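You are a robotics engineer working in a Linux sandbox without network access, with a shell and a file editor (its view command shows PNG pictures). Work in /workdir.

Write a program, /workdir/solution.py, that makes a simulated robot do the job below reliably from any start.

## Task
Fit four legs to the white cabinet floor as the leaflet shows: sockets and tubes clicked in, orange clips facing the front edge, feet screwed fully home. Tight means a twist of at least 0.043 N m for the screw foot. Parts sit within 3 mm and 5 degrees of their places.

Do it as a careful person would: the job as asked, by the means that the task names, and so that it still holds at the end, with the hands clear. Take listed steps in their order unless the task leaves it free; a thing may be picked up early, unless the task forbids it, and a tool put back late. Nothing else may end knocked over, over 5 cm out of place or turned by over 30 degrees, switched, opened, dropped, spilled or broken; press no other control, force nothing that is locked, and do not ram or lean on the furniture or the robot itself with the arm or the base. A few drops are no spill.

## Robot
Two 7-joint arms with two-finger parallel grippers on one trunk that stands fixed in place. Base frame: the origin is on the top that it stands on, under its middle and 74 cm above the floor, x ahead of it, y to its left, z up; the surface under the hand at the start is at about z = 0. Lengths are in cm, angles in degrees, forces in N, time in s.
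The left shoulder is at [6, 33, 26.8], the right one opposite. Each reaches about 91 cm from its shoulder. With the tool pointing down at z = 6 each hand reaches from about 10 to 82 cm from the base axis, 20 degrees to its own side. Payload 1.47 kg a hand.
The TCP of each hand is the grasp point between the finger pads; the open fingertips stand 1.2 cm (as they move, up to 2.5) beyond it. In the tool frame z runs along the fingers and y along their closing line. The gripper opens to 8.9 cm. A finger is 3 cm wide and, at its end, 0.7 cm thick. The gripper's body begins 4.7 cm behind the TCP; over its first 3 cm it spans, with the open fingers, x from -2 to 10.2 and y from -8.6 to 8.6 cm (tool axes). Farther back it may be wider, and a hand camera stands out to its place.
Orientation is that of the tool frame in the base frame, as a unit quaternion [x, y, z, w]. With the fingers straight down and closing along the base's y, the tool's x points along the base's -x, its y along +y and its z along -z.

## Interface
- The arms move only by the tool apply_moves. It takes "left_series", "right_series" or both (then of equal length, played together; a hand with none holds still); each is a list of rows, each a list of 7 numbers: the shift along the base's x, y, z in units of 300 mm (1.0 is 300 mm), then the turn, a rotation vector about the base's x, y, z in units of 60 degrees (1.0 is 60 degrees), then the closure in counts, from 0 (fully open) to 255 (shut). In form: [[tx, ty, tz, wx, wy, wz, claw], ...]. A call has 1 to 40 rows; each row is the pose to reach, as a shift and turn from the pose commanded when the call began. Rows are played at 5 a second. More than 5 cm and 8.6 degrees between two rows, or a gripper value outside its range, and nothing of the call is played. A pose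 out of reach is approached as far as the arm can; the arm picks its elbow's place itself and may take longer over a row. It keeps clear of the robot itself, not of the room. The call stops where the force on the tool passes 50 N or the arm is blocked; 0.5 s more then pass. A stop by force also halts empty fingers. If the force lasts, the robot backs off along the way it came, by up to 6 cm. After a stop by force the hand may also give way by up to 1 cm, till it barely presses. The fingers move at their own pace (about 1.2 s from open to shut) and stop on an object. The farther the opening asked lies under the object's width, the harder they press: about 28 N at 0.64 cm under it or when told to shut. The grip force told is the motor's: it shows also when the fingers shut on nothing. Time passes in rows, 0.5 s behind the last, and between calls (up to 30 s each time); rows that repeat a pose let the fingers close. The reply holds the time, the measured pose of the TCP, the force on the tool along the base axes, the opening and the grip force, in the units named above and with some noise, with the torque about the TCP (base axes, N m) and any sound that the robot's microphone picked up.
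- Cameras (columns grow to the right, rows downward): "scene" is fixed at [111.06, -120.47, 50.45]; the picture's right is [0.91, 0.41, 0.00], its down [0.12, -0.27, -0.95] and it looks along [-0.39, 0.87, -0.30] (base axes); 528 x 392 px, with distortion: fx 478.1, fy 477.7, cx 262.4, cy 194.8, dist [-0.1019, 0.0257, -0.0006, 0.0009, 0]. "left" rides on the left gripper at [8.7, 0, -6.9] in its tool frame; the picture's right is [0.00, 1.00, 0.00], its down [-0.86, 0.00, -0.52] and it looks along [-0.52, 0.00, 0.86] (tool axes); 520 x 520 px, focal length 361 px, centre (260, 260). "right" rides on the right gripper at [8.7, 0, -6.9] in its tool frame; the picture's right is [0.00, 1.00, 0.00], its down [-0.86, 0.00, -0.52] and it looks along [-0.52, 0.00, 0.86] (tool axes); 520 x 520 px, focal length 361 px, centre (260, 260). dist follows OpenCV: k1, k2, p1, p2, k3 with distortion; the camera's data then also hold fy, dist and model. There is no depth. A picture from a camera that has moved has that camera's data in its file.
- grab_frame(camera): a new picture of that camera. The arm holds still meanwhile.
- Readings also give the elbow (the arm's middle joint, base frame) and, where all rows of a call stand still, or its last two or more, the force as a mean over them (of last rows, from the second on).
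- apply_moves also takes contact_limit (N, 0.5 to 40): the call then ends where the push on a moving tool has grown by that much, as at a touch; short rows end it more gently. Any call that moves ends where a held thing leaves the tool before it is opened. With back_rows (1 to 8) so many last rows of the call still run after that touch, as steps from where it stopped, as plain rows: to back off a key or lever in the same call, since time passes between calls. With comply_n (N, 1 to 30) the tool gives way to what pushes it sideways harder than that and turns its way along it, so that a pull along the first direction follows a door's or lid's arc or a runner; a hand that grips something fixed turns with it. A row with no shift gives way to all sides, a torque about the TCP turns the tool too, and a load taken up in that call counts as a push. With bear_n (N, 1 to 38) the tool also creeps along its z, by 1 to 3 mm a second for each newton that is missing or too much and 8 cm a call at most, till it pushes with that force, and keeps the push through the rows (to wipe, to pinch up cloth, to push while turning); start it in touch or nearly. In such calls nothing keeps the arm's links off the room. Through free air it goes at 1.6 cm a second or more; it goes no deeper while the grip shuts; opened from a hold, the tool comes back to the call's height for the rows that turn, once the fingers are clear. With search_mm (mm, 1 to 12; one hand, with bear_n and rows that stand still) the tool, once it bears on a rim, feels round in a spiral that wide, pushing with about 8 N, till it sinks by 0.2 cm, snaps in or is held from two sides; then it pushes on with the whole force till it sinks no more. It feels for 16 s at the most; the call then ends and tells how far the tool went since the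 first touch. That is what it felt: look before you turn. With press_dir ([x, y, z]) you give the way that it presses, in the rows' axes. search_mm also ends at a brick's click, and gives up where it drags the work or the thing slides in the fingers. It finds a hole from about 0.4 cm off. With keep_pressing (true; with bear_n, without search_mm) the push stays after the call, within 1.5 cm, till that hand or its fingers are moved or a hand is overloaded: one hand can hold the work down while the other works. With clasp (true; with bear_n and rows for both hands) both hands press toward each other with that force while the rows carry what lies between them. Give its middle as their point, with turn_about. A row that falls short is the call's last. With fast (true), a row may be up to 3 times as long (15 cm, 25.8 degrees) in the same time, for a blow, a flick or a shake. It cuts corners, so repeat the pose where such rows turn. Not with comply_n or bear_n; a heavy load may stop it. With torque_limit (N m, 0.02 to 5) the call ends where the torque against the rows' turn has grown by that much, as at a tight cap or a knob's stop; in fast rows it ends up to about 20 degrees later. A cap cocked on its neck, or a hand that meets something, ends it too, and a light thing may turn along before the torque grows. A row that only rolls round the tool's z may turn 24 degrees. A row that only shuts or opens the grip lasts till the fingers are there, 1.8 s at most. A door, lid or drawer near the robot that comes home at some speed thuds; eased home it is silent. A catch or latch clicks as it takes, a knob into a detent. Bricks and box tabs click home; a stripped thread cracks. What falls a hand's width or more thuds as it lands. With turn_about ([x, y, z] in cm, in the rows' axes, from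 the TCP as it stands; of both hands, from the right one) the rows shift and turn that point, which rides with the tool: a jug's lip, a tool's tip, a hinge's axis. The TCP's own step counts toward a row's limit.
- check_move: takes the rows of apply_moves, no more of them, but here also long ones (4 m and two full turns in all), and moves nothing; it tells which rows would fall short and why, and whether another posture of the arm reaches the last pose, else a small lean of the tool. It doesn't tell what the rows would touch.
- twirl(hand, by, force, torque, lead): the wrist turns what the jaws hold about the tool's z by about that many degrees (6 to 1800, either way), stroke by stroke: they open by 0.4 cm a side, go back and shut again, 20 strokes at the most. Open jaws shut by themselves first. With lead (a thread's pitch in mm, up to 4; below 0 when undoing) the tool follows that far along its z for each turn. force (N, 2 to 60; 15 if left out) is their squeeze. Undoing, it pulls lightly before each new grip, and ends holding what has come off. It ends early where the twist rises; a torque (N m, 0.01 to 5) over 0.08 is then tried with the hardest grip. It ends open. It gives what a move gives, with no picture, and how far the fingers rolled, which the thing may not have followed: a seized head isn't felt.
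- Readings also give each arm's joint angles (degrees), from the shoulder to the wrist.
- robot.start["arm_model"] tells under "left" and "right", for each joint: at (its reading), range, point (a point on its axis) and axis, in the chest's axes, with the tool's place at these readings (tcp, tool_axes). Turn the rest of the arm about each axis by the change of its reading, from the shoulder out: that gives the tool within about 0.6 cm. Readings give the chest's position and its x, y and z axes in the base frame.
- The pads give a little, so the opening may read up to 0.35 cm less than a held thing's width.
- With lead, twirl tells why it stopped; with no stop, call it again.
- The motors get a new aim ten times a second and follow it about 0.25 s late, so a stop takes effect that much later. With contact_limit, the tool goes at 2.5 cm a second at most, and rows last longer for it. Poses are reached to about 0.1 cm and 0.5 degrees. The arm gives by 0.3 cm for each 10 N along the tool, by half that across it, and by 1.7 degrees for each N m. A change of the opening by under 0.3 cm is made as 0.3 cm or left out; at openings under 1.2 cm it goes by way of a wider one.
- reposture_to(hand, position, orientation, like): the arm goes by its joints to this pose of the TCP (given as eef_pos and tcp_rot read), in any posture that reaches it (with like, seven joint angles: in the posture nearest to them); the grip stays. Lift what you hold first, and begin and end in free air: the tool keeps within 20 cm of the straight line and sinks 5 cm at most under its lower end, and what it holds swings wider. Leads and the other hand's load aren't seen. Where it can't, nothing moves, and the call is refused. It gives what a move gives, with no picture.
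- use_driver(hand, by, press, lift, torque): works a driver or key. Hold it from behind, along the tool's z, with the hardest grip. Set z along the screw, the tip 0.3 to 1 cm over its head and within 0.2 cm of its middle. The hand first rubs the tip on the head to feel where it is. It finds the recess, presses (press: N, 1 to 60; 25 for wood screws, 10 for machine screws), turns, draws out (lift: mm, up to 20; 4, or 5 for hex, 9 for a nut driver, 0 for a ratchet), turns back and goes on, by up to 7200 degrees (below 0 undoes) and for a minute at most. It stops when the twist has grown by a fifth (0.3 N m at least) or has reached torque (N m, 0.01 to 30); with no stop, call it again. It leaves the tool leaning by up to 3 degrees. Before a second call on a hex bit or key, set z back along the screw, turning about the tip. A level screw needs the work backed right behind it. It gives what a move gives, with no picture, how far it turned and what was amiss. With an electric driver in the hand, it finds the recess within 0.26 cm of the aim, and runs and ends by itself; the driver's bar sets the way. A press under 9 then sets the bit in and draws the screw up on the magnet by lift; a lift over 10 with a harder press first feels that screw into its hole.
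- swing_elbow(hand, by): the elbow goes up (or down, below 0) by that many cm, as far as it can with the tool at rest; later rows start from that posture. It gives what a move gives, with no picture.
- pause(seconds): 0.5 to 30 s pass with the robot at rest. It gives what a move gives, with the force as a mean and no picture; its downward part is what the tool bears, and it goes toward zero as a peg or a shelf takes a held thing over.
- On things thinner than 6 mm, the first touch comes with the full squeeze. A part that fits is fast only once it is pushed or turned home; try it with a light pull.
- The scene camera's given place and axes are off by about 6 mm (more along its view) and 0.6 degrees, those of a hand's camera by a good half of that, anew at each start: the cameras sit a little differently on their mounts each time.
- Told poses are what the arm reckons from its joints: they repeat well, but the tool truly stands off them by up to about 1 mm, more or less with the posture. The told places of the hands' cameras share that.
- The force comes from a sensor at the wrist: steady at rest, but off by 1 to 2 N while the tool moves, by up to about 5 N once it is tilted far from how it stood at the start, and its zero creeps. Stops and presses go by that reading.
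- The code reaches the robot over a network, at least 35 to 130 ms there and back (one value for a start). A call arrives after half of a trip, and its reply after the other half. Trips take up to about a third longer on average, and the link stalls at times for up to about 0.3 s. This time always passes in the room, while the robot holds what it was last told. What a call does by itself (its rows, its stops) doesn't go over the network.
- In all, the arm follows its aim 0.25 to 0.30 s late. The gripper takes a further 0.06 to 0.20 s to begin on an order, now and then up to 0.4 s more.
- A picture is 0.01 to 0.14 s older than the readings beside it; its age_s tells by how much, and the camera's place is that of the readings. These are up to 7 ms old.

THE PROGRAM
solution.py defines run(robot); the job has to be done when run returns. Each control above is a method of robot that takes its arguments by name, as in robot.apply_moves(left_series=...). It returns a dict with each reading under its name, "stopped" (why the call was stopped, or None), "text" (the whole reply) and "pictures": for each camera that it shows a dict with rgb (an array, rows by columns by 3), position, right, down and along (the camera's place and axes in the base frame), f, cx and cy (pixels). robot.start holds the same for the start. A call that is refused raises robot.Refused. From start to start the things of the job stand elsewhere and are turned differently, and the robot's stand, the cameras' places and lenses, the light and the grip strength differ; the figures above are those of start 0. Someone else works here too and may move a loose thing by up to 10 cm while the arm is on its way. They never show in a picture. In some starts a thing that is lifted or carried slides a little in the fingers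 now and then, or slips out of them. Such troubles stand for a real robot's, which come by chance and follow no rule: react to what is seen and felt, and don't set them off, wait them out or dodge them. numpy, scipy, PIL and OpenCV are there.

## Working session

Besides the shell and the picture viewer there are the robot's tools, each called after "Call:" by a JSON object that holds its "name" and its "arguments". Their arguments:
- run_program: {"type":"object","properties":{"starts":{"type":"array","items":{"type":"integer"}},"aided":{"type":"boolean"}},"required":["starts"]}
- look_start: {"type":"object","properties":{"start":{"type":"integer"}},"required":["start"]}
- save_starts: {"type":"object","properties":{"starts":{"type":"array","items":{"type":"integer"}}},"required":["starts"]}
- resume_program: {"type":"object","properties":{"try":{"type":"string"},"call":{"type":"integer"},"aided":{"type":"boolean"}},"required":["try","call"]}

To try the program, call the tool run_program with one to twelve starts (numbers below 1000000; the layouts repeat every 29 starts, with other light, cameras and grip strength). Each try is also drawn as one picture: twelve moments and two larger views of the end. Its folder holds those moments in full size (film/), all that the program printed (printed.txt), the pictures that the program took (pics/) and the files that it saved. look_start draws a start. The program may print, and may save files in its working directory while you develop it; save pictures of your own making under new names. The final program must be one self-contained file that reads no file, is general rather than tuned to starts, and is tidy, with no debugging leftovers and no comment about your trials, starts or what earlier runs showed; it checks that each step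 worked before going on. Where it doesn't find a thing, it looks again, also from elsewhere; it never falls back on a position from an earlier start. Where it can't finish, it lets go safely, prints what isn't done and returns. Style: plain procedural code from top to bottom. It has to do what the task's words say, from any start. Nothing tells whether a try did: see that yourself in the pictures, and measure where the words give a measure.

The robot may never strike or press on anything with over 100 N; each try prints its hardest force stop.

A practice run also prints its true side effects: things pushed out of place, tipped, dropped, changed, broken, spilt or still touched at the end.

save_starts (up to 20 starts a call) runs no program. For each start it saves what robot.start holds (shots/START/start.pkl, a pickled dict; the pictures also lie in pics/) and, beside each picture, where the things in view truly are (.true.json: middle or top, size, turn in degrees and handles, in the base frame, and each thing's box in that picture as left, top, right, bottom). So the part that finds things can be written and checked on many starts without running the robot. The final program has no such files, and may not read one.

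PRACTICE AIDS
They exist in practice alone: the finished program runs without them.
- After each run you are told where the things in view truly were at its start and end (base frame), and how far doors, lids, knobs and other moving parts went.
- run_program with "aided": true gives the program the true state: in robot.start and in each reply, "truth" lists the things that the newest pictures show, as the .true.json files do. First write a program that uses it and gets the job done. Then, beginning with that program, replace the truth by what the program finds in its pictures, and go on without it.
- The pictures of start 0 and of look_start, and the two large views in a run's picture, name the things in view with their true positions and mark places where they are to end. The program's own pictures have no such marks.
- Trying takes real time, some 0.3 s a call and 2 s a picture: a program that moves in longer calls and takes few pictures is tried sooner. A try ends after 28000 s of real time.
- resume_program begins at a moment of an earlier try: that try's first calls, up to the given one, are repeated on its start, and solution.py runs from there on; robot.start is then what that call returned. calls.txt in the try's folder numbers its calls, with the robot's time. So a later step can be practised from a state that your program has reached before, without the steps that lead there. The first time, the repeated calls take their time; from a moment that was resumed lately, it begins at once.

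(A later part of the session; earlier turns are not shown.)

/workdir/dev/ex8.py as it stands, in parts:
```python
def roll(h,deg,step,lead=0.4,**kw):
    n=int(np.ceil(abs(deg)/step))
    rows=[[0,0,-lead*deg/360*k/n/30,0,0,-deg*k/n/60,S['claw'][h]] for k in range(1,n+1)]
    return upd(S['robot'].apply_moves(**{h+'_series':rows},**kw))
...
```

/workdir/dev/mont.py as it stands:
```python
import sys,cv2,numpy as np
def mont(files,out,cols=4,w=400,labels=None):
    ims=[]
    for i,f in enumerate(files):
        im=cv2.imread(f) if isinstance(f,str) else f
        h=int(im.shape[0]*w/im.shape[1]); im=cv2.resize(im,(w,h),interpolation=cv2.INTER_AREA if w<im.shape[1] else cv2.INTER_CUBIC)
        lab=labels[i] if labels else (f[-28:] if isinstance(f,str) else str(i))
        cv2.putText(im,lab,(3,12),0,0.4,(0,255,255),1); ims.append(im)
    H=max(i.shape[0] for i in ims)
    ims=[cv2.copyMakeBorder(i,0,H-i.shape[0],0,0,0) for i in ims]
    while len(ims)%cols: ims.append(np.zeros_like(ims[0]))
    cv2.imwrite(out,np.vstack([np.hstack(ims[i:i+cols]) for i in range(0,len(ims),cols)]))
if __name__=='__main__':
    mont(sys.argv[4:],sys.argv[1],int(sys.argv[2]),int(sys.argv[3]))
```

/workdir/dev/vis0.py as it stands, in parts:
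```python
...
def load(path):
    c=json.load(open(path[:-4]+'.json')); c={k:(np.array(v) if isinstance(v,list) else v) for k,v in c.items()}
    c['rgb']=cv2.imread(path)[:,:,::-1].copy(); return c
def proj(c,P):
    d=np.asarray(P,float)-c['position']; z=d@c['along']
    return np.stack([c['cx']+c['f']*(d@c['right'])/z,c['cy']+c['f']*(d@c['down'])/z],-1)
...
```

```bash
mkdir -p /workdir/src; cd /workdir; cat > src/a_model.py <<'E'
"""Fit four legs to the cabinet floor: sockets, tubes, toe-kick clips, screw feet.

Lengths are in cm, angles in degrees, forces in N.  A pose is a 4 x 4 matrix in the base frame.
Things are located by fitting the outlines of their known shapes to the hand cameras' pictures.
"""
import itertools
from types import SimpleNamespace

import cv2
import numpy as np
from scipy.spatial.transform import Rotation


# ---------------------------------------------------------------- geometry

def frame(position, heading=0.0, tilt=0.0):
    """Pose whose x axis points along heading and whose z axis leans that way by tilt."""
    pose = np.eye(4)
    pose[:3, :3] = Rotation.from_euler("ZY", [heading, tilt], degrees=True).as_matrix()
    pose[:3, 3] = position
    return pose


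def nudge(pose, change, axes=np.eye(3)):
    """Shift a pose by change[:3] and turn it by the rotation vector change[3:], both in axes."""
    moved = pose.copy()
    moved[:3, :3] = Rotation.from_rotvec(axes @ change[3:], degrees=True).as_matrix() @ pose[:3, :3]
    moved[:3, 3] += axes @ change[:3]
    return moved


def carry(pose, points):
    return np.asarray(points, float) @ pose[:3, :3].T + pose[:3, 3]


def bearing(vector):
    return np.degrees(np.arctan2(vector[1], vector[0]))


def wrap(angle, period=360.0):
    return (angle + period / 2) % period - period / 2


def lean(pose):
    return np.degrees(np.arccos(np.clip(pose[2, 2], -1, 1)))


def apart(a, b):
    """Horizontal distance between two points."""
    return float(np.hypot(a[0] - b[0], a[1] - b[1]))


def ramp(value, zero, one):
    return np.clip((value - zero) / (one - zero), 0, 1)


def drum(radius, low, high):
    angles = np.linspace(0, 2 * np.pi, 40, endpoint=False)
    return np.array([[radius * np.cos(a), radius * np.sin(a), z] for z in (low, high) for a in angles])


def box(xs, ys, zs):
    return np.array(list(itertools.product(xs, ys, zs)), float)


# ---------------------------------------------------------------- the kit

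PANEL_TOP = 1.8
BOARD_TOP = 2.2
PANEL_HALF = np.array([13.5, 19.0])     # the panel's x axis points to its front edge
HOLES = np.array([[8.5, -14, 0], [8.5, 14, 0], [-8.5, -14, 0], [-8.5, 14, 0]], float)
FRONT_LEGS = (0, 1)
HOLE_RADIUS = 0.75
LABEL = np.array([11.6, 0, 0])

# Convex pieces of each part, about its middle (the clip: about its ring, plate along x).
SHAPE = {
    "socket": [drum(0.7, -2.2, -1.0), drum(2.8, -1.0, -0.6), drum(2.1, -0.6, 2.2)],
    "tube": [drum(1.6, -4.25, 4.25)],
    "clip": [drum(2.05, -0.7, 0.7), box((1.9, 3.15), (-0.6, 0.6), (-0.7, 0.7)),
             box((3.15, 3.55), (-2, 2), (-0.7, 0.7))],
    "foot": [drum(1.05, -2.45, 1.05), drum(2.55, 1.05, 2.45)],
}
COLOUR = {"socket": "black", "tube": "black", "clip": "orange", "foot": "grey"}
HOME = {"socket": 2.8, "tube": 6.6, "clip": 5.7, "foot": 9.8}       # height of the fitted part's middle


def solid(kind, pose):
    return [carry(pose, piece) for piece in SHAPE[kind]]
E
cat > src/b_vision.py <<'E'


# ---------------------------------------------------------------- pictures

def make_view(picture, tool, opening, mount, white):
    """A picture with its corrected camera pose, colour maps and the fingers that hide a part of it."""
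    told = np.eye(4)
    told[:3] = np.column_stack([picture[key] for key in ("right", "down", "along", "position")])
    rgb = cv2.GaussianBlur(np.asarray(picture["rgb"], np.float32), (0, 0), 0.7) / np.float32(white)
    red, green, blue = rgb.transpose(2, 0, 1)
    light = rgb.mean(axis=2)
    warmth = (red - blue) / (red + 0.1)
    neutral = ramp(warmth, 0.36, 0.24) * ramp(warmth, -0.45, -0.25)
    colours = {
        "black": neutral * ramp(light, 0.55, 0.38),
        "grey": neutral * ramp(light, 0.10, 0.20),
        "white": neutral * ramp(light, 0.30, 0.45),
        "hole": ramp(light, 0.65, 0.40),
        "blue": ramp(warmth, -0.25, -0.5),
        "orange": ramp((red - green) / np.sqrt(red + 0.1), 0.28, 0.37),
    }
    tip = 1.3 + 1.3 * np.sqrt(max(0.0, 1 - (opening / 8.9) ** 2))
    finger = np.vstack([box((-1.6, 1.6), (opening / 2, opening / 2 + 1.0), (tip,)),
                        box((-1.6, 1.6), (opening / 2, 7.0), (-4.7,))])
    return SimpleNamespace(
        rgb=rgb, colours=colours, told=told, camera=told @ mount, tool=tool, focal=picture["f"],
        centre=np.array([picture["cx"], picture["cy"]]),
        fingers=[carry(tool, finger * [1, side, 1]) for side in (1, -1)])


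def project(view, points):
    local = (np.asarray(points, float) - view.camera[:3, 3]) @ view.camera[:3, :3]
    return view.centre + view.focal * local[..., :2] / np.maximum(local[..., 2:], 0.5)


def cast(view, pixel, height):
    """The point at this height that shows at this pixel."""
    ray = view.camera[:3, :3] @ np.append((np.asarray(pixel) - view.centre) / view.focal, 1)
    return view.camera[:3, 3] + ray * (height - view.camera[2, 3]) / min(ray[2], -0.05)


def sample(image, pixels):
    pixels = np.atleast_2d(pixels).astype(np.float32)
    grid = pixels if pixels.ndim == 3 else pixels[None]
    values = cv2.remap(image, grid, None, cv2.INTER_LINEAR, borderMode=cv2.BORDER_REPLICATE)
    return values if pixels.ndim == 3 else values[0]


def hull(view, piece):
    """Corners of a convex piece's outline: in space, in the picture, and the sides' outward normals."""
    pixels = project(view, piece)
    order = cv2.convexHull(pixels.astype(np.float32), returnPoints=False)[:, 0]
    sides = pixels[np.roll(order, -1)] - pixels[order]
    normals = sides[:, ::-1] * [1, -1] / (np.linalg.norm(sides, axis=1, keepdims=True) + 1e-9)
    return piece[order], pixels[order], normals


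def in_sight(view, pixels, covers=()):
    """Which pixels lie in the picture, clear of the fingers and of the covering pieces."""
    clear = np.all((pixels > 4) & (pixels < np.array(view.rgb.shape[1::-1]) - 5), axis=1)
    for piece in [*view.fingers, *covers]:
        clear &= outside(hull(view, piece), pixels) > 3
    return clear


def outside(shape, pixels):
    _, corners, normals = shape
    return (pixels @ normals.T - np.sum(corners * normals, axis=1)).max(axis=1)


def outline(view, pieces):
    """Points along the joint outline of convex pieces, with their outward normals in the picture."""
    shapes = [hull(view, piece) for piece in pieces]
    points, normals = [], []
    for shape in shapes:
        corners, pixels, sides = shape
        lengths = np.linalg.norm(np.roll(pixels, -1, axis=0) - pixels, axis=1)
        ends = np.cumsum(lengths)
        along = np.linspace(0, ends[-1], int(np.clip(ends[-1] / 3, 16, 400)), endpoint=False)
        side = np.minimum(np.searchsorted(ends, along, "right"), len(ends) - 1)
        rest = ((ends[side] - along) / (lengths[side] + 1e-9))[:, None]
        spots = corners[side] * rest + np.roll(corners, -1, axis=0)[side] * (1 - rest)
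        free = np.ones(len(spots), bool)
        for other in shapes:
            if other is not shape:
                free &= outside(other, project(view, spots)) > 0.5
        points.append(spots[free])
        normals.append(sides[side][free])
    return np.vstack(points), np.vstack(normals)


def edges(view, colour, points, normals, reach, covers=()):
    """Look across an outline for the edge of a colour, up to reach pixels to either side.

    Gives for the points in sight: the point, the pixels it moves across the outline for each cm
    along the base axes, the pixels to the edge that was found, and how distinct that is (0 to 1).
    """
    seen = in_sight(view, project(view, points), covers)
    points, normals = points[seen], normals[seen]
    if not len(points):
        return points, points, np.zeros(0), np.zeros(0)
    pixels = project(view, points)
    steps = np.arange(-reach - 3, reach + 4)
    lines = pixels[:, None] + steps[None, :, None] * normals[:, None]
    rgb, paint = sample(view.rgb, lines), sample(view.colours[colour], lines)
    jump = np.linalg.norm(rgb[:, 2:] - rgb[:, :-2], axis=2)
    ridge = jump[:, 2:-2] >= np.maximum(jump[:, 1:-3], jump[:, 3:-1])
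    inner = np.maximum(paint[:, :-6], paint[:, 1:-5])
    proof = ridge * np.sqrt(jump[:, 2:-2]) * inner * (1 - 0.6 * paint[:, 6:])
    best = np.argmax(proof * np.exp(-0.7 * (steps[3:-3] / reach) ** 2), axis=1)
    rows = np.arange(len(best))
    before, peak, after = (jump[rows, best + k] for k in (1, 2, 3))
    offset = steps[3:-3][best] + np.clip(0.5 * (after - before) / (2 * peak - before - after + 1e-6), -0.5, 0.5)
    slope = np.column_stack([np.sum((project(view, points + 0.01 * axis) - pixels) * normals, axis=1) / 0.01
                             for axis in np.eye(3)])
    return points, slope, offset, ramp(proof[rows, best], 0.08, 0.3)


def leverage(points, slope, origin, axes):
    """Pixels that outline points move for a shift along, and a turn about, the axes through origin."""
    return np.hstack([slope @ axes, np.radians(np.cross(points - origin, slope) @ axes)])


def trust(offset, distinct, reach):
    return distinct / (1 + (offset / max(0.6, reach / 4)) ** 2)


def fit(measure, guess, slack, reaches, axes=np.eye(3)):
    """Move a pose till its outline lies on the edges that measure(pose, reach) finds.

    slack tells how far the guess may be off along and about the axes.  Gives the pose and the
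    share of its outline in sight that lies on an edge.
    """
    stiffness = np.diag(1 / np.maximum(slack, 1e-4) ** 2)
    change = np.zeros(6)
    pose = guess
    for reach in reaches:
        points, slope, offset, distinct = measure(pose, reach)
        if len(points) < 12:
            return guess, 0.0
        gain = leverage(points, slope, pose[:3, 3], axes)
        weighted = gain.T * trust(offset, distinct, reach) / max(1.0, reach / 3) ** 2
        change += np.linalg.solve(weighted @ gain + stiffness, weighted @ offset - stiffness @ change)
        pose = nudge(guess, change, axes)
    _, _, offset, distinct = measure(pose, 3)
    return pose, float(np.sum(distinct * ramp(np.abs(offset), 2.0, 1.0)) / max(len(offset), 30))


def part_edges(view, kind, floor=None, covers=()):
    """A measure for fit(): the outline of a part, as far as it stands above the floor."""
    def measure(pose, reach):
        pieces = solid(kind, pose)
        if floor is not None:
            pieces = [np.maximum(piece, [-np.inf, -np.inf, floor]) for piece in pieces]
        return edges(view, COLOUR[kind], *outline(view, pieces), reach, covers)
    return measure


def panel_edges(view, covers=(), holes=range(4)):
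    """A measure for fit(): the panel's open holes and those top edges that show no side face."""
    def measure(panel, reach):
        points, normals = [], []
        camera = carry(np.linalg.inv(panel), view.camera[:3, 3])
        for axis, sign in itertools.product((0, 1), (1, -1)):
            if sign * camera[axis] < PANEL_HALF[axis] - 0.5:
                line = np.zeros((60, 3))
                line[:, axis] = sign * PANEL_HALF[axis]
                line[:, 1 - axis] = np.linspace(-0.97, 0.97, 60) * PANEL_HALF[1 - axis]
                line = carry(panel, line)
                way = project(view, line + 0.01 * panel[:3, 1 - axis]) - project(view, line)
                normal = way[:, ::-1] * [1, -1] / (np.linalg.norm(way, axis=1, keepdims=True) + 1e-9)
                outward = project(view, line + 0.01 * sign * panel[:3, axis]) - project(view, line)
                points.append(line)
                normals.append(normal * np.sign(np.sum(normal * outward, axis=1, keepdims=True)))
        found = [edges(view, "white", np.vstack(points), np.vstack(normals), reach, covers)]
        for leg in holes:
            rim = carry(panel, drum(HOLE_RADIUS, 0, 0)[:40] + HOLES[leg])
            found.append(edges(view, "hole", *outline(view, [rim]), reach, covers))
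        return tuple(np.concatenate(column) for column in zip(*found))
    return measure


# ---------------------------------------------------------------- finding the panel

def find_panel(view):
    """The panel's pose (top face) from its holes, its label and its edges, or None."""
    light = view.rgb.mean(axis=2)
    around = cv2.morphologyEx(light, cv2.MORPH_CLOSE, cv2.getStructuringElement(cv2.MORPH_ELLIPSE, (25, 25)))
    spots = ((light < 0.55 * around) & (around > 0.45)).astype(np.uint8)
    _, _, stats, middles = cv2.connectedComponentsWithStats(spots)
    holes = [cast(view, middle, PANEL_TOP) for (_, _, width, height, area), middle in zip(stats[1:], middles[1:])
             if 40 < area < 400 and area > 0.6 * width * height and 0.6 < width / height < 1.6]
    face = box(np.linspace(-12, 9, 8), np.linspace(-17.5, 17.5, 12), (0,))
    label = box(np.linspace(-1.2, 1.2, 5), np.linspace(-5, 5, 11), (0,)) + LABEL
    best, best_score = None, 0.6
    for first, second in itertools.combinations(holes, 2):
        for a, b in itertools.permutations(HOLES, 2):
            if abs(apart(first, second) - apart(a, b)) > 1.2:
                continue
            panel = frame((0, 0, 0), bearing(second - first) - bearing(b - a))
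            panel[:3, 3] = (first + second) / 2 - carry(panel, (a + b) / 2)
            if coverage(view, "white", carry(panel, face)) < 0.85 or coverage(view, "blue", carry(panel, label)) < 0.3:
                continue
            panel, score = fit(panel_edges(view), panel, [2, 2, 1, 1, 1, 5], (10, 6, 4, 3))
            if score > best_score:
                best, best_score = frame((*panel[:2, 3], PANEL_TOP), bearing(panel[:, 0])), score
    return best


def coverage(view, colour, points):
    """How much of these points has the colour, if a third of them are in sight."""
    pixels = project(view, points)
    seen = in_sight(view, pixels)
    return float(sample(view.colours[colour], pixels[seen]).mean()) if seen.mean() > 0.33 else 0.0


def solve_mount(views, panel):
    """Correct a camera's mount and the panel's pose till all views of the panel agree."""
    free = np.array([0.6] * 3 + [0.7] * 3 + [3, 3, 1e-4, 1e-4, 1e-4, 3])
    change = np.zeros(12)
    for reach in (24, 16, 10, 6, 4, 3, 3):
        normal, pull, scores = np.diag(free ** -2), -change / free ** 2, []
        for view in views:
            view.camera = view.told @ nudge(np.eye(4), change[:6])
            pose = nudge(panel, change[6:])
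            points, slope, offset, distinct = panel_edges(view)(pose, reach)
            gain = np.hstack([-leverage(points, slope, view.camera[:3, 3], view.camera[:3, :3]),
                              leverage(points, slope, pose[:3, 3], np.eye(3))])
            weighted = gain.T * trust(offset, distinct, reach)
            normal += weighted @ gain
            pull += weighted @ offset
            scores.extend(distinct * ramp(np.abs(offset), 2.5, 1.5))
        change += np.linalg.solve(normal, pull)
    return nudge(np.eye(4), change[:6]), nudge(panel, change[6:]), float(np.mean(scores))
E
cat > dev/off.py <<'E'
import pickle,sys,cv2,numpy as np,glob,time
sys.path.insert(0,'/workdir/dev')
from mont import mont
for _f in sorted(glob.glob('/workdir/src/[a-c]_*.py')): exec(compile(open(_f).read(),_f,'exec'))
np.set_printoptions(precision=2,suppress=True,linewidth=170)
def toolpose(e):
    h=e['h']; T=np.eye(4); T[:3,:3]=Rotation.from_quat(e['r'][h+'_tcp_rot']).as_matrix(); T[:3,3]=e['r'][h+'_eef_pos']; return T
def mk(e,mount=np.eye(4),white=(225,225,225)):
    return make_view(e['pic'],toolpose(e),e['r'][e['h']+'_opening'],mount,white)
def tpanel(e):
    P=[t for t in e['truth'] if 'panel' in t['name']]
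    return frame((*P[0]['centre'][:2],1.8),P[0]['yaw']-90) if P else None
def draw(view,found=(),k=2,fingers=True):
    im=cv2.resize(np.clip(view.rgb[:,:,::-1]**0.75*225,0,255).astype(np.uint8),None,fx=k,fy=k,interpolation=cv2.INTER_CUBIC)
    for pts,slope,off,dis in found:
        for q,o,d in zip(project(view,pts),off,dis):
            cv2.circle(im,tuple(np.round(((q+.5)*k-.5)*16).astype(int)),14,(0,255,0) if abs(o)<1.2 and d>.5 else (0,0,255) if d>.5 else (255,0,255),-1,cv2.LINE_AA,4)
    if fingers:
        for f in view.fingers: cv2.polylines(im,[np.round(hull(view,f)[1]*k).astype(np.int32)],True,(255,255,0),1)
    return im
E
cat > dev/t1.py <<'E'
exec(open('/workdir/dev/off.py').read())
ims=[]
for f in sorted(glob.glob('runs/013*/log.pkl')):
    L=pickle.load(open(f,'rb'))
    for h in ('left','right'):
        E=[e for e in L if e['h']==h]
        t0=time.time(); P=find_panel(mk(E[1])); t1=time.time()
        T=tpanel(E[1]); 
        if P is None: print(f,h,'none'); continue
        V=[mk(e) for e in E[1:]]
        M,P2,s=solve_mount(V,P)
        res=[]
        for v in V:
            v.camera=v.told@M
            Q,sc=fit(panel_edges(v),P2,[1,1,0,0,0,2],(4,3,3)); res.append(np.linalg.norm(Q[:2,3]-P2[:2,3]))
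        print(f[9:16],h,'raw',P[:2,3]-T[:2,3],'cal',P2[:2,3]-T[:2,3],'%.1f'%wrap(bearing(P2[:,0])-bearing(T[:,0])),'mount',M[:3,3],Rotation.from_matrix(M[:3,:3]).as_rotvec(degrees=True),'%.2f'%s,np.array(res),'%.1f %.1f'%(t1-t0,time.time()-t1))
        if len(ims)<6: ims+=[draw(v,[panel_edges(v)(P2,3)]) for v in (V[0],V[1],V[4])]
mont(ims,'pics/m1.png',3,520)
E
python3 dev/t1.py
```

```text
start11 left raw [0.18 0.27] cal [-0.14  0.08] 0.3 mount [-0.13 -0.05 -0.44] [-0.54  0.44 -0.06] 1.00 [0.04 0.07 0.01 0.02 0.03 0.03 0.02] 0.1 0.3
start11 right raw [0.14 0.12] cal [-0.08  0.17] 0.3 mount [-0.19  0.07 -0.05] [-0.24  0.11  0.36] 1.00 [0.01 0.   0.02 0.02 0.01 0.   0.  ] 0.1 0.3
start13 left raw [ 0.1  -0.48] cal [-0.07 -0.24] 0.3 mount [0.08 0.05 0.41] [-0.04 -0.41 -0.12] 1.00 [0.02 0.02 0.01 0.01 0.01 0.02 0.01] 0.1 0.3
start13 right raw [-0.43  0.02] cal [-0.05 -0.07] 0.2 mount [ 0.21 -0.21 -0.34] [ 0.23 -0.15 -0.27] 1.00 [0.03 0.02 0.03 0.04 0.02 0.02 0.01] 0.1 0.3
start15 left raw [-0.2  -0.04] cal [-0.08 -0.  ] -0.2 mount [ 0.29 -0.13 -0.62] [-0.14 -0.44  0.11] 1.00 [0.01 0.03 0.04 0.02 0.01 0.02 0.02] 0.1 0.3
start15 right raw [ 0.23 -0.6 ] cal [-0.08 -0.02] -0.1 mount [-0.31  0.03  0.07] [-0.33 -0.37 -0.  ] 1.00 [0.01 0.03 0.06 0.07 0.02 0.02 0.02] 0.1 0.3
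start23 left raw [-0.09 -0.24] cal [0.06 0.11] -0.1 mount [-0.31 -0.07 -0.72] [-0.06 -0.06  0.04] 1.00 [0.   0.02 0.02 0.01 0.03 0.05 0.02] 0.1 0.3
start23 right raw [0.07 0.09] cal [ 0.13 -0.01] -0.3 mount [-0.18 -0.34 -0.17] [-0.32  0.4  -0.27] 1.00 [0.03 0.03 0.03 0.05 0.02 0.05 0.02] 0.1 0.3
start7/ left raw [ 0.12 -0.21] cal [ 0.09 -0.11] 0.2 mount [-0.01 -0.06 -0.32] [-0.21 -0.12 -0.07] 1.00 [0.01 0.01 0.02 0.02 0.03 0.01 0.02] 0.1 0.3
start7/ right raw [0.11 0.24] cal [-0.02 -0.15] 0.1 mount [-0.07 -0.07  0.33] [-0.19  0.55  0.4 ] 1.00 [0.   0.02 0.03 0.02 0.02 0.02 0.01] 0.1 0.3
start8/ left raw [0.02 0.15] cal [ 0.07 -0.03] 0.5 mount [0.26 0.19 0.31] [ 0.4  -0.04 -0.27] 1.00 [0.01 0.01 0.03 0.02 0.02 0.01 0.02] 0.1 0.3
start8/ right raw [0.33 0.02] cal [ 0.06 -0.02] 0.4 mount [0.1  0.07 0.17] [-0.12 -0.05 -0.22] 1.00 [0.04 0.01 0.05 0.02 0.   0.01 0.03] 0.1 0.3
```

View /workdir/pics/m1.png

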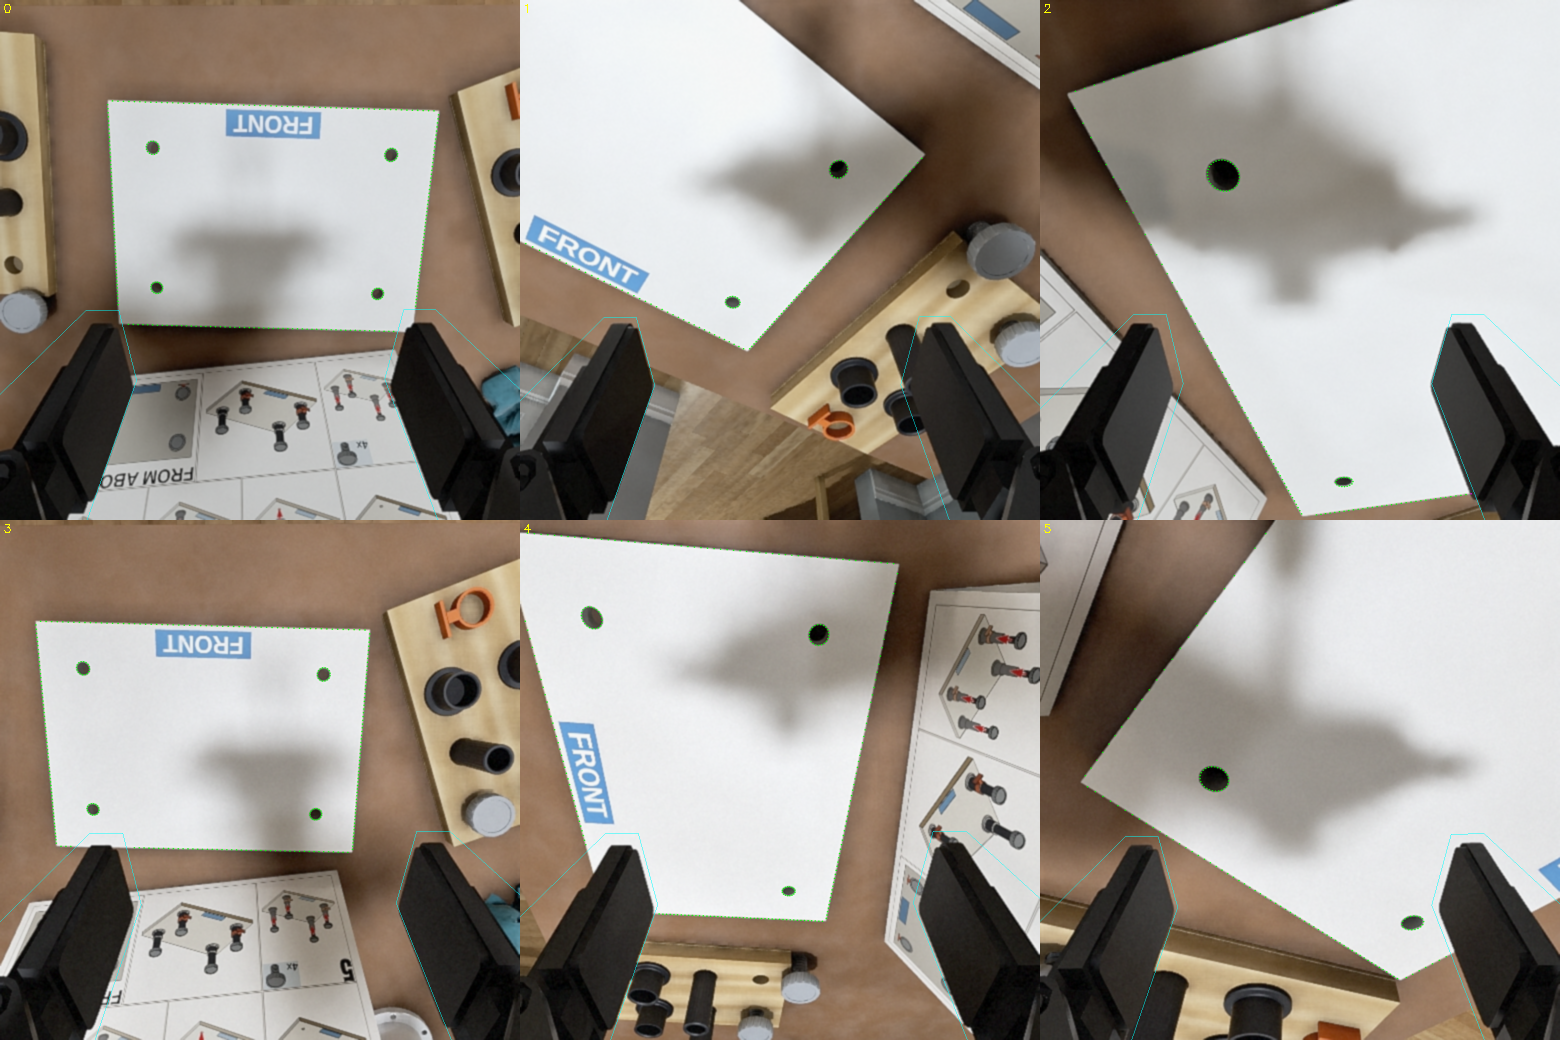

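```bash
cd /workdir; cat > dev/t2.py <<'E'
exec(open('/workdir/dev/off.py').read())
for f in sorted(glob.glob('runs/013*/log.pkl'))[:1]+sorted(glob.glob('runs/012*/log.pkl'))[:1]:
    L=pickle.load(open(f,'rb'))
    for e in L[:12]:
        v=mk(e); M=np.linalg.inv(v.tool)@v.told
        print(e['tag'],e['h'],M[:3,3],Rotation.from_matrix(M[:3,:3]).as_euler('ZXY',degrees=True),e['r'][e['h']+'_tcp_rot'],e['pic']['age_s'])
for s in range(6):
    st=pickle.load(open(f'shots/{s}/start.pkl','rb'))
    for h in ('left','right'):
        v=mk(dict(h=h,pic=st['pictures'][h],r=st)); M=np.linalg.inv(v.tool)@v.told
        print(s,h,M[:3,3],Rotation.from_matrix(M[:3,:3]).as_euler('ZXY',degrees=True),v.focal,st['chest position'],st['arm_model'][h]['point'][0])
E
python3 dev/t2.py
```

```text
survey left [ 8.52  0.01 -7.06] [ 90.09 -31.08  -0.07] [0.985, 0.004, 0.171, -0.001] 0.022
survey left [ 8.55  0.01 -6.99] [ 90.14 -31.14   0.03] [0.984, -0.001, 0.175, -0.003] 0.031
calib left [ 8.8   0.1  -6.94] [ 90.07 -31.2    0.1 ] [-0.285, 0.959, 0.0, -0.001] 0.045
calib left [ 8.5   0.05 -6.96] [ 89.98 -31.06   0.05] [0.947, -0.321, -0.002, -0.001] 0.028
calib left [ 8.6  -0.12 -6.97] [ 90.12 -31.04  -0.12] [0.803, 0.596, 0.001, 0.0] 0.024
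calib left [ 8.63 -0.25 -6.91] [ 89.97 -31.02  -0.02] [0.805, 0.593, 0.0, -0.001] 0.036
calib left [ 8.53  0.11 -6.93] [ 89.98 -31.22  -0.1 ] [0.946, -0.323, -0.001, 0.001] 0.032
calib left [ 8.74  0.11 -6.9 ] [ 89.93 -31.15   0.  ] [-0.283, 0.959, 0.0, 0.002] 0.049
survey right [ 8.64 -0.05 -6.97] [ 89.99 -31.1   -0.01] [0.985, -0.002, 0.172, 0.001] 0.03
survey right [ 8.65 -0.09 -6.99] [ 90.05 -31.17  -0.06] [0.985, 0.001, 0.173, 0.001] 0.04
calib right [ 8.64 -0.01 -6.97] [ 90.02 -31.21   0.08] [0.723, -0.691, 0.004, 0.001] 0.046
calib right [ 8.66 -0.06 -7.  ] [ 90.18 -31.13   0.03] [0.98, 0.197, -0.001, 0.0] 0.043
survey left [ 8.63  0.13 -7.  ] [ 90.11 -31.14   0.01] [0.953, -0.301, 0.0, 0.001] 0.111
survey right [ 8.63 -0.03 -6.93] [ 89.95 -31.11  -0.01] [0.983, 0.181, 0.0, 0.002] 0.132
survey left [ 8.59  0.11 -6.89] [ 90.02 -31.16  -0.06] [0.998, -0.064, -0.002, 0.002] 0.128
pick socket left [ 8.61  0.11 -6.97] [ 90.04 -31.19  -0.12] [0.998, -0.058, 0.0, 0.003] 0.125
place socket left [ 8.61  0.11 -6.9 ] [ 89.97 -31.22   0.  ] [0.974, -0.225, 0.003, 0.0] 0.127
done socket left [ 8.66  0.13 -7.  ] [ 90.05 -31.12   0.02] [0.975, -0.224, -0.008, -0.002] 0.121
survey left [ 8.59  0.07 -6.99] [ 89.99 -31.04  -0.03] [0.998, -0.064, 0.002, 0.0] 0.1
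pick socket left [ 8.56  0.1  -6.93] [ 90.05 -31.14  -0.  ] [0.998, -0.061, -0.001, 0.0] 0.113
place socket left [ 8.65  0.17 -6.92] [ 90.07 -31.22  -0.01] [0.956, -0.295, -0.001, 0.001] 0.129
done socket left [ 8.62  0.1  -6.92] [ 90.03 -31.21   0.01] [0.956, -0.293, -0.008, -0.001] 0.124
survey right [ 8.6  -0.01 -6.99] [ 90.06 -31.07  -0.03] [0.996, -0.086, -0.003, 0.002] 0.131
pick socket right [ 8.56 -0.01 -6.96] [ 89.97 -31.2   -0.08] [1.0, 0.026, 0.003, 0.001] 0.134
0 left [ 8.59 -0.11 -6.97] [ 90.15 -31.18   0.12] 361.1 [0.01, 0.0, 26.82] [6.0, 33.0, 0.0]
0 right [ 8.71 -0.02 -6.97] [ 90.15 -31.16   0.05] 361.1 [0.01, 0.0, 26.82] [6.0, -33.0, 0.0]
1 left [ 8.82 -0.08 -6.94] [ 90.03 -31.18  -0.05] 361.1 [-0.0, -0.01, 26.8] [6.0, 33.0, 0.0]
1 right [ 8.74  0.05 -6.98] [ 90.02 -31.22  -0.04] 361.1 [-0.0, -0.01, 26.8] [6.0, -33.0, 0.0]
2 left [ 8.54  0.11 -6.96] [ 90.05 -31.14   0.02] 361.1 [-0.01, -0.01, 26.79] [6.0, 33.0, 0.0]
2 right [ 8.59 -0.04 -6.98] [ 90.02 -31.17   0.04] 361.1 [-0.01, -0.01, 26.79] [6.0, -33.0, 0.0]
3 left [ 8.72 -0.13 -6.96] [ 90.06 -31.11   0.03] 361.1 [-0.01, 0.01, 26.8] [6.0, 33.0, 0.0]
3 right [ 8.75  0.01 -6.96] [ 90.04 -31.21  -0.11] 361.1 [-0.01, 0.01, 26.8] [6.0, -33.0, 0.0]
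4 left [ 8.76  0.03 -6.92] [ 89.97 -31.15  -0.01] 361.1 [-0.02, -0.01, 26.79] [6.0, 33.0, 0.0]
4 right [ 8.66  0.05 -6.99] [ 90.03 -31.04  -0.  ] 361.1 [-0.02, -0.01, 26.79] [6.0, -33.0, 0.0]
5 left [ 8.78  0.01 -6.94] [ 90.   -31.14   0.02] 361.1 [-0.01, -0.01, 26.8] [6.0, 33.0, 0.0]
5 right [ 8.67  0.06 -6.97] [ 89.95 -31.18  -0.08] 361.1 [-0.01, -0.01, 26.8] [6.0, -33.0, 0.0]
```

```bash
cd /workdir; cat > dev/t2.py <<'E'
exec(open('/workdir/dev/off.py').read())
N=np.eye(4); N[:3,:3]=Rotation.from_euler('ZX',[90,-31.14],degrees=True).as_matrix(); N[:3,3]=[8.66,0,-6.96]
for f in sorted(glob.glob('runs/013*/log.pkl')):
    L=pickle.load(open(f,'rb'))
    for h in ('left','right'):
        E=[e for e in L if e['h']==h][1:]; T=tpanel(E[0]); P=find_panel(mk(E[0]))
        V=[mk(e) for e in E]
        D=np.array([(v.told@np.linalg.inv(N))[:3,3]-v.tool[:3,3] for v in V])
        out=[]
        for mode in 'BA':
            if mode=='A':
                for v,d in zip(V,D): v.told[:3,3]-=d
            M,P2,s=solve_mount(V,P); res=[]
            for v in V:
                v.camera=v.told@M
                Q,sc=fit(panel_edges(v),P2,[1,1,0,0,0,2],(4,3,3)); res.append(np.linalg.norm(Q[:2,3]-P2[:2,3]))
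            out+=[P2[:2,3]-T[:2,3],'%.3f'%np.sqrt(np.mean(np.square(res)))]
        print(f[9:16],h,'d',D[1:].mean(0),D[1:].std(0),D[0],*out)
E
python3 dev/t2.py
```

```text
start11 left d [-0.17  0.03 -0.03] [0.03 0.02 0.02] [-0.12  0.01 -0.01] [-0.14  0.08] 0.034 [0.03 0.04] 0.018
start11 right d [-0.02  0.07  0.03] [0.01 0.02 0.01] [-0.02  0.11  0.03] [-0.08  0.17] 0.014 [-0.04  0.1 ] 0.017
start13 left d [-0.02 -0.11 -0.02] [0.02 0.02 0.01] [-0.03 -0.11 -0.02] [-0.07 -0.24] 0.013 [-0.04 -0.12] 0.029
start13 right d [-0.05 -0.01  0.01] [0.01 0.02 0.02] [-0.03 -0.02  0.03] [-0.05 -0.07] 0.025 [-0.02 -0.06] 0.017
start15 left d [-0.12  0.   -0.04] [0.03 0.03 0.04] [-0.13 -0.03 -0.03] [-0.08 -0.  ] 0.023 [0.06 0.  ] 0.033
start15 right d [-0.02  0.04  0.  ] [0.05 0.03 0.03] [-0.03  0.06  0.03] [-0.08 -0.02] 0.038 [-0.03 -0.08] 0.038
start23 left d [ 0.07  0.1  -0.02] [0.03 0.02 0.01] [ 0.09  0.09 -0.  ] [0.06 0.11] 0.024 [0.   0.02] 0.021
start23 right d [0.07 0.   0.01] [0.02 0.02 0.02] [0.1  0.02 0.  ] [ 0.13 -0.01] 0.035 [ 0.05 -0.02] 0.025
start7/ left d [ 0.12 -0.06 -0.01] [0.02 0.02 0.02] [ 0.08 -0.13 -0.02] [ 0.09 -0.11] 0.018 [-0.   -0.03] 0.027
start7/ right d [-0.01 -0.05  0.01] [0.02 0.01 0.02] [ 0.02 -0.08  0.02] [-0.02 -0.15] 0.019 [-0.02 -0.07] 0.024
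start8/ left d [ 0.12 -0.04 -0.02] [0.02 0.02 0.02] [ 0.18 -0.01 -0.01] [ 0.07 -0.03] 0.019 [-0.08 -0.01] 0.015
start8/ right d [ 0.   -0.07  0.02] [0.02 0.02 0.02] [ 0.06 -0.06  0.03] [ 0.06 -0.02] 0.028 [0.04 0.05] 0.019
```

```bash
cd /workdir; python3 - <<'E'
import re
s=open('src/b_vision.py').read()
s=s.replace('''    told = np.eye(4)
    told[:3] = np.column_stack([picture[key] for key in ("right", "down", "along", "position")])
''','')
s=s.replace('told=told, camera=told @ mount,','camera=tool @ mount,')
s=s.replace('def solve_mount(views, panel):','def solve_mount(views, mount, panel):')
s=s.replace('view.camera = view.told @ nudge(np.eye(4), change[:6])','view.camera = view.tool @ nudge(mount, change[:6], mount[:3, :3])')
s=s.replace('return nudge(np.eye(4), change[:6]), nudge(panel','return nudge(mount, change[:6], mount[:3, :3]), nudge(panel')
open('src/b_vision.py','w').write(s)
s=open('dev/off.py').read()
s=s.replace('def mk(e,mount=np.eye(4),','NOM=np.eye(4); NOM[:3,:3]=Rotation.from_euler("ZX",[90,-31.14],degrees=True).as_matrix(); NOM[:3,3]=[8.66,0,-6.96]\ndef mk(e,mount=NOM,')
s+='''
KN={'socket':'leg socket','tube':'leg tube','clip':'toe kick clip','foot':'screw foot'}
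def tparts(e,kind):
    out=[]
    for t in e['truth']:
        if t['name']==KN[kind]:
            p=frame(t['centre'],t.get('yaw',0)-90,0)
            if kind=='clip': p[:3,3]-=0.75*p[:3,0]
            out.append((p,t.get('tilt',0)))
    return out
def calib(n):
    L=pickle.load(open(f'/workdir/runs/013_start{n}/log.pkl','rb')); out={}
    for h in ('left','right'):
        E=[e for e in L if e['h']==h][1:]; v=mk(E[0]); P=find_panel(v)
        w=np.percentile(sample(v.rgb,project(v,carry(P,box(np.linspace(-12,9,8),np.linspace(-17,17,12),(0,))))),75,axis=0)*225
        out[h]=(solve_mount([mk(e,NOM,w) for e in E],NOM,P)[0],w)
    return out
def crop(view,found,ctr,half=70,k=4):
    im=draw(view,found,k); q=(project(view,ctr)*k).astype(int); h=half*k
    im=cv2.copyMakeBorder(im,2*h,2*h,2*h,2*h,0); return im[q[1]+h:q[1]+3*h,q[0]+h:q[0]+3*h].copy()
'''
open('dev/off.py','w').write(s)
E
cat > dev/t3.py <<'E'
exec(open('/workdir/dev/off.py').read())
ims=[];lab=[]
C=calib(8); L=pickle.load(open('runs/012_start8/log.pkl','rb'))
for tag in ('pick','place','done'):
  for kind in SHAPE:
    e=[e for e in L if e['tag']==tag+' '+kind][0]; v=mk(e,*C[e['h']])
    T=min((p for p,t in tparts(e,kind)),key=lambda p:apart(p[:,3],v.tool[:,3]))
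    m=part_edges(v,kind,2.2 if tag=='pick' else None)
    P,s=fit(m,T,[1,1,1,0,0,10*(kind=='clip')],(8,6,4,3,3))
    print(tag,kind,P[:3,3]-T[:3,3],'%.1f'%wrap(bearing(P[:,0])-bearing(T[:,0])),'%.2f'%s)
    ims.append(crop(v,[m(P,3)],P[:3,3],130 if tag=='place' else 75,3))
mont(ims,'pics/m1.png',4,400)
E
python3 dev/t3.py
```

```text
pick socket [ 0.02 -0.01 -0.16] 0.0 0.99
pick tube [ 0.09  0.02 -0.13] -0.0 0.59
pick clip [ 0.05  0.04 -0.08] 0.1 0.97
pick foot [-0.08 -0.08 -0.33] 0.0 0.89
place socket [-0.16 -0.03 -0.12] 0.0 0.98
place tube [-0.17  0.09 -0.21] -0.0 0.73
place clip [-0.05 -0.08 -0.  ] 0.7 0.67
place foot [-0.2  -0.02 -0.15] 0.0 0.86
done socket [-0.1   0.01 -0.31] -0.0 1.00
done tube [-0.15  0.03 -0.39] 0.0 0.62
done clip [-0.18 -0.01 -0.45] 0.6 0.63
done foot [-0.07  0.04 -0.28] 0.0 0.85
```

View /workdir/pics/m1.png

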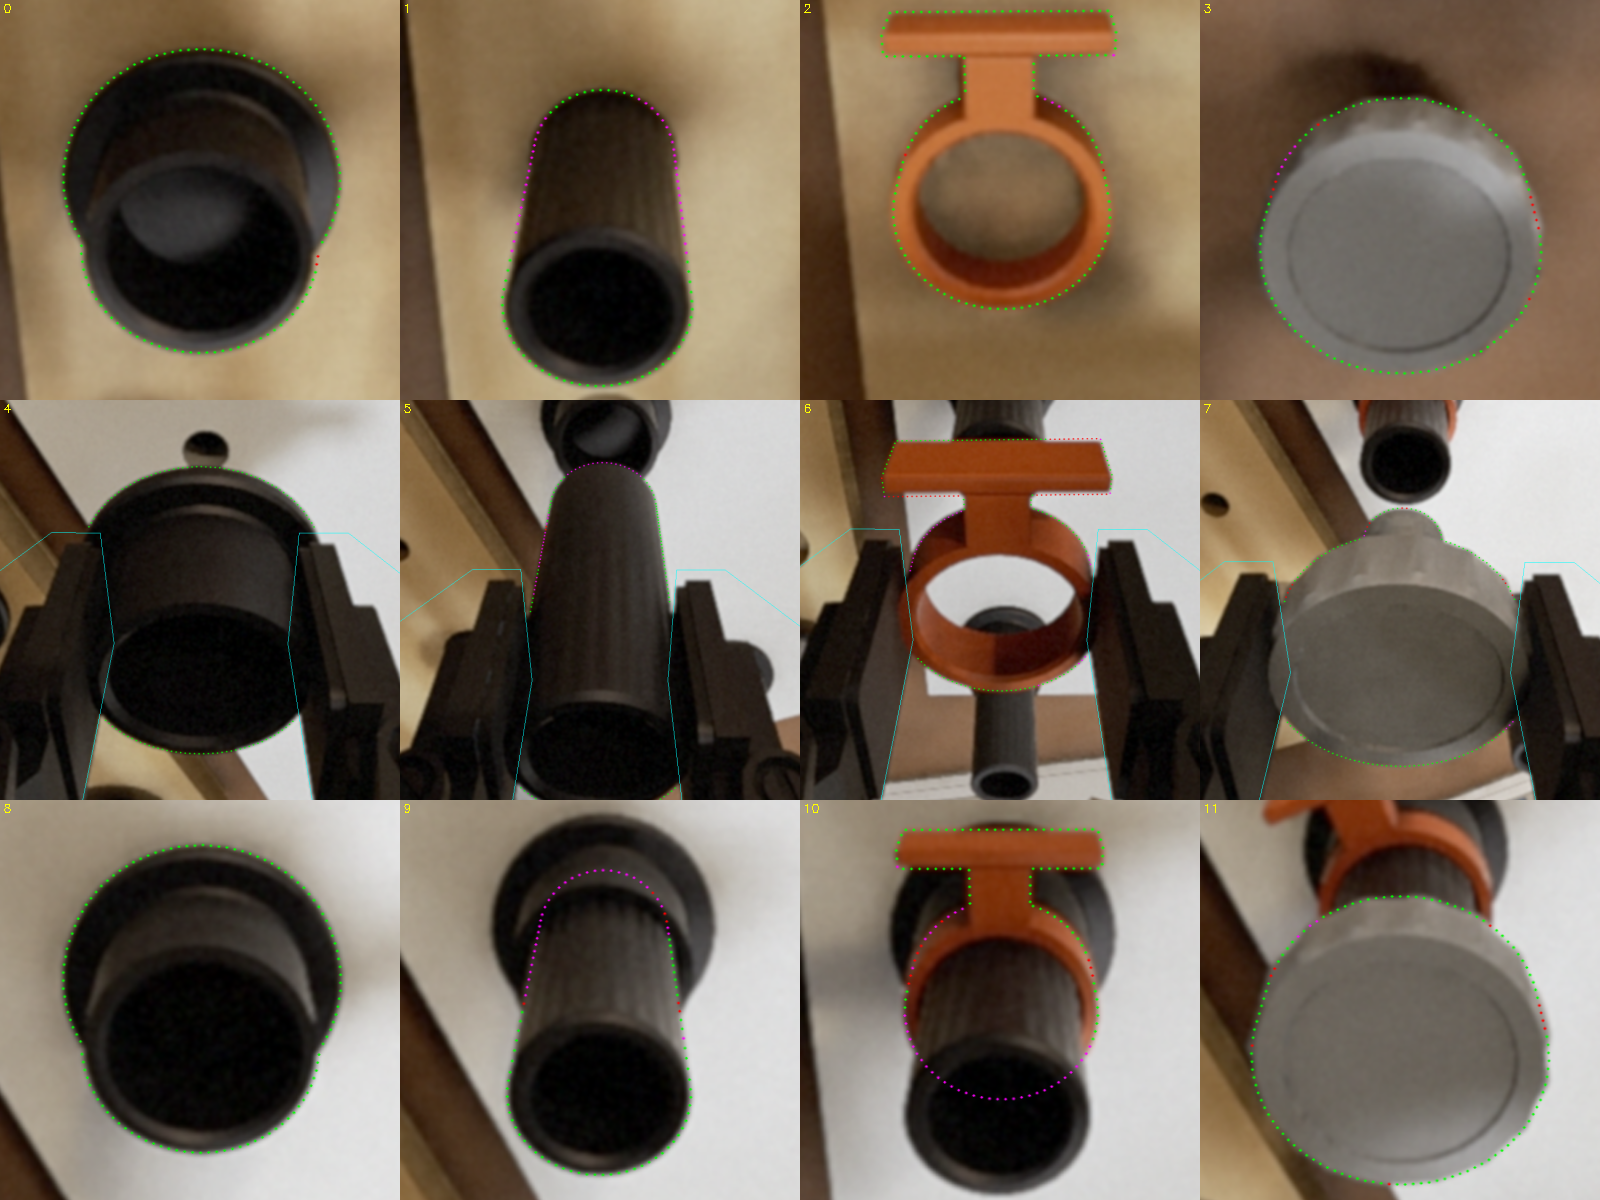

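```bash
cd /workdir; python3 - <<'E'
s=open('src/b_vision.py').read()
s=s.replace('"black": neutral * ramp(light, 0.55, 0.38),','"black": ramp(red - blue, 0.19, 0.12) * ramp(red - blue, -0.15, -0.09) * ramp(light, 0.55, 0.38),')
s=s.replace('jump = np.linalg.norm(rgb[:, 2:] - rgb[:, :-2], axis=2)','rgb = rgb ** GAM\n    jump = np.linalg.norm(rgb[:, 2:] - rgb[:, :-2], axis=2)')
open('src/b_vision.py','w').write(s)
E
cat > dev/t4.py <<'E'
GAM=1.0
exec(open('/workdir/dev/off.py').read())
Z={('pick','socket'):3.2,('pick','tube'):4.7,('pick','clip'):2.9,('done','socket'):2.8}
LL={n:pickle.load(open(f'runs/012_start{n}/log.pkl','rb')) for n in (8,11,13,15)}
for GAM in (1.0,1.5,2.2):
  print('GAM',GAM)
  for n,L in LL.items():
    C=calib(n)
    for h in C:
      out=[]
      for (tag,kind),z in list(Z.items())+[(('pick','foot'),0)]:
        r=[]
        for e in L:
          if e['tag']==tag+' '+kind and e['h']==h:
            v=mk(e,*C[h]); T=min((p for p,t in tparts(e,kind)),key=lambda p:apart(p[:,3],v.tool[:,3]))
            m=part_edges(v,kind,2.2 if tag=='pick' else None)
            P,s=fit(m,T,[1,1,0,0,0,10*(kind=='clip')],(8,6,4,3,3)); _,_,o,d=m(P,3)
            r.append(np.median(o[d>.5]))
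        out.append(np.mean(r) if r else np.nan)
      print(n,h,C[h][0][:3,3],np.array(out))
E
python3 dev/t4.py
```

```text
GAM 1.0
8 left [ 8.36  0.24 -6.76] [-0.57 -0.6  -0.22 -0.68 -1.03]
8 right [ 8.54  0.05 -6.86] [-0.56 -0.59 -0.29 -0.63 -1.08]
11 left [ 8.88 -0.16 -7.3 ] [-0.42 -0.29 -0.31 -0.5  -0.99]
11 right [ 8.66 -0.17 -7.06] [-0.42 -0.17 -0.19 -0.46 -0.68]
13 left [ 8.39  0.05 -6.65] [-0.43 -0.19 -0.32 -0.56 -1.01]
13 right [ 9.03  0.2  -7.14] [-0.49 -0.37 -0.23 -0.5  -0.92]
15 left [ 9.1   0.23 -7.39] [-0.83 -0.57 -0.3  -0.88 -1.06]
15 right [ 8.64 -0.29 -6.95] [-0.35 -0.09 -0.12 -0.68 -0.54]
GAM 1.5
8 left [ 8.37  0.25 -6.78] [-0.4  -0.27 -0.2  -0.34 -1.04]
8 right [ 8.55  0.06 -6.88] [-0.41 -0.3  -0.27 -0.41 -1.  ]
11 left [ 8.89 -0.15 -7.32] [-0.29 -0.07 -0.27 -0.42 -0.95]
11 right [ 8.66 -0.17 -7.08] [-0.24  0.02 -0.19 -0.33 -0.64]
13 left [ 8.4   0.05 -6.67] [-0.31  0.03 -0.32 -0.45 -0.96]
13 right [ 9.04  0.2  -7.15] [-0.25 -0.11 -0.21 -0.35 -0.88]
15 left [ 9.11  0.23 -7.41] [-0.33 -0.25 -0.26 -0.63 -1.07]
15 right [ 8.65 -0.29 -6.97] [-0.12  0.08 -0.09 -0.48 -0.6 ]
GAM 2.2
8 left [ 8.37  0.25 -6.81] [-0.1   0.02 -0.27 -0.18 -0.97]
8 right [ 8.56  0.06 -6.9 ] [-0.19 -0.03 -0.32 -0.27 -0.88]
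11 left [ 8.9  -0.15 -7.34] [-0.08  0.1  -0.26 -0.19 -0.99]
11 right [ 8.67 -0.17 -7.1 ] [-0.02  0.24 -0.18 -0.08 -0.64]
13 left [ 8.41  0.05 -6.69] [-0.09  0.22 -0.34 -0.2  -0.93]
13 right [ 9.05  0.2  -7.18] [ 0.02  0.12 -0.19 -0.09 -0.84]
15 left [ 9.12  0.24 -7.43] [-0.15 -0.04 -0.34 -0.32 -0.91]
15 right [ 8.65 -0.3  -6.99] [ 0.1   0.31 -0.07 -0.18 -0.59]
```

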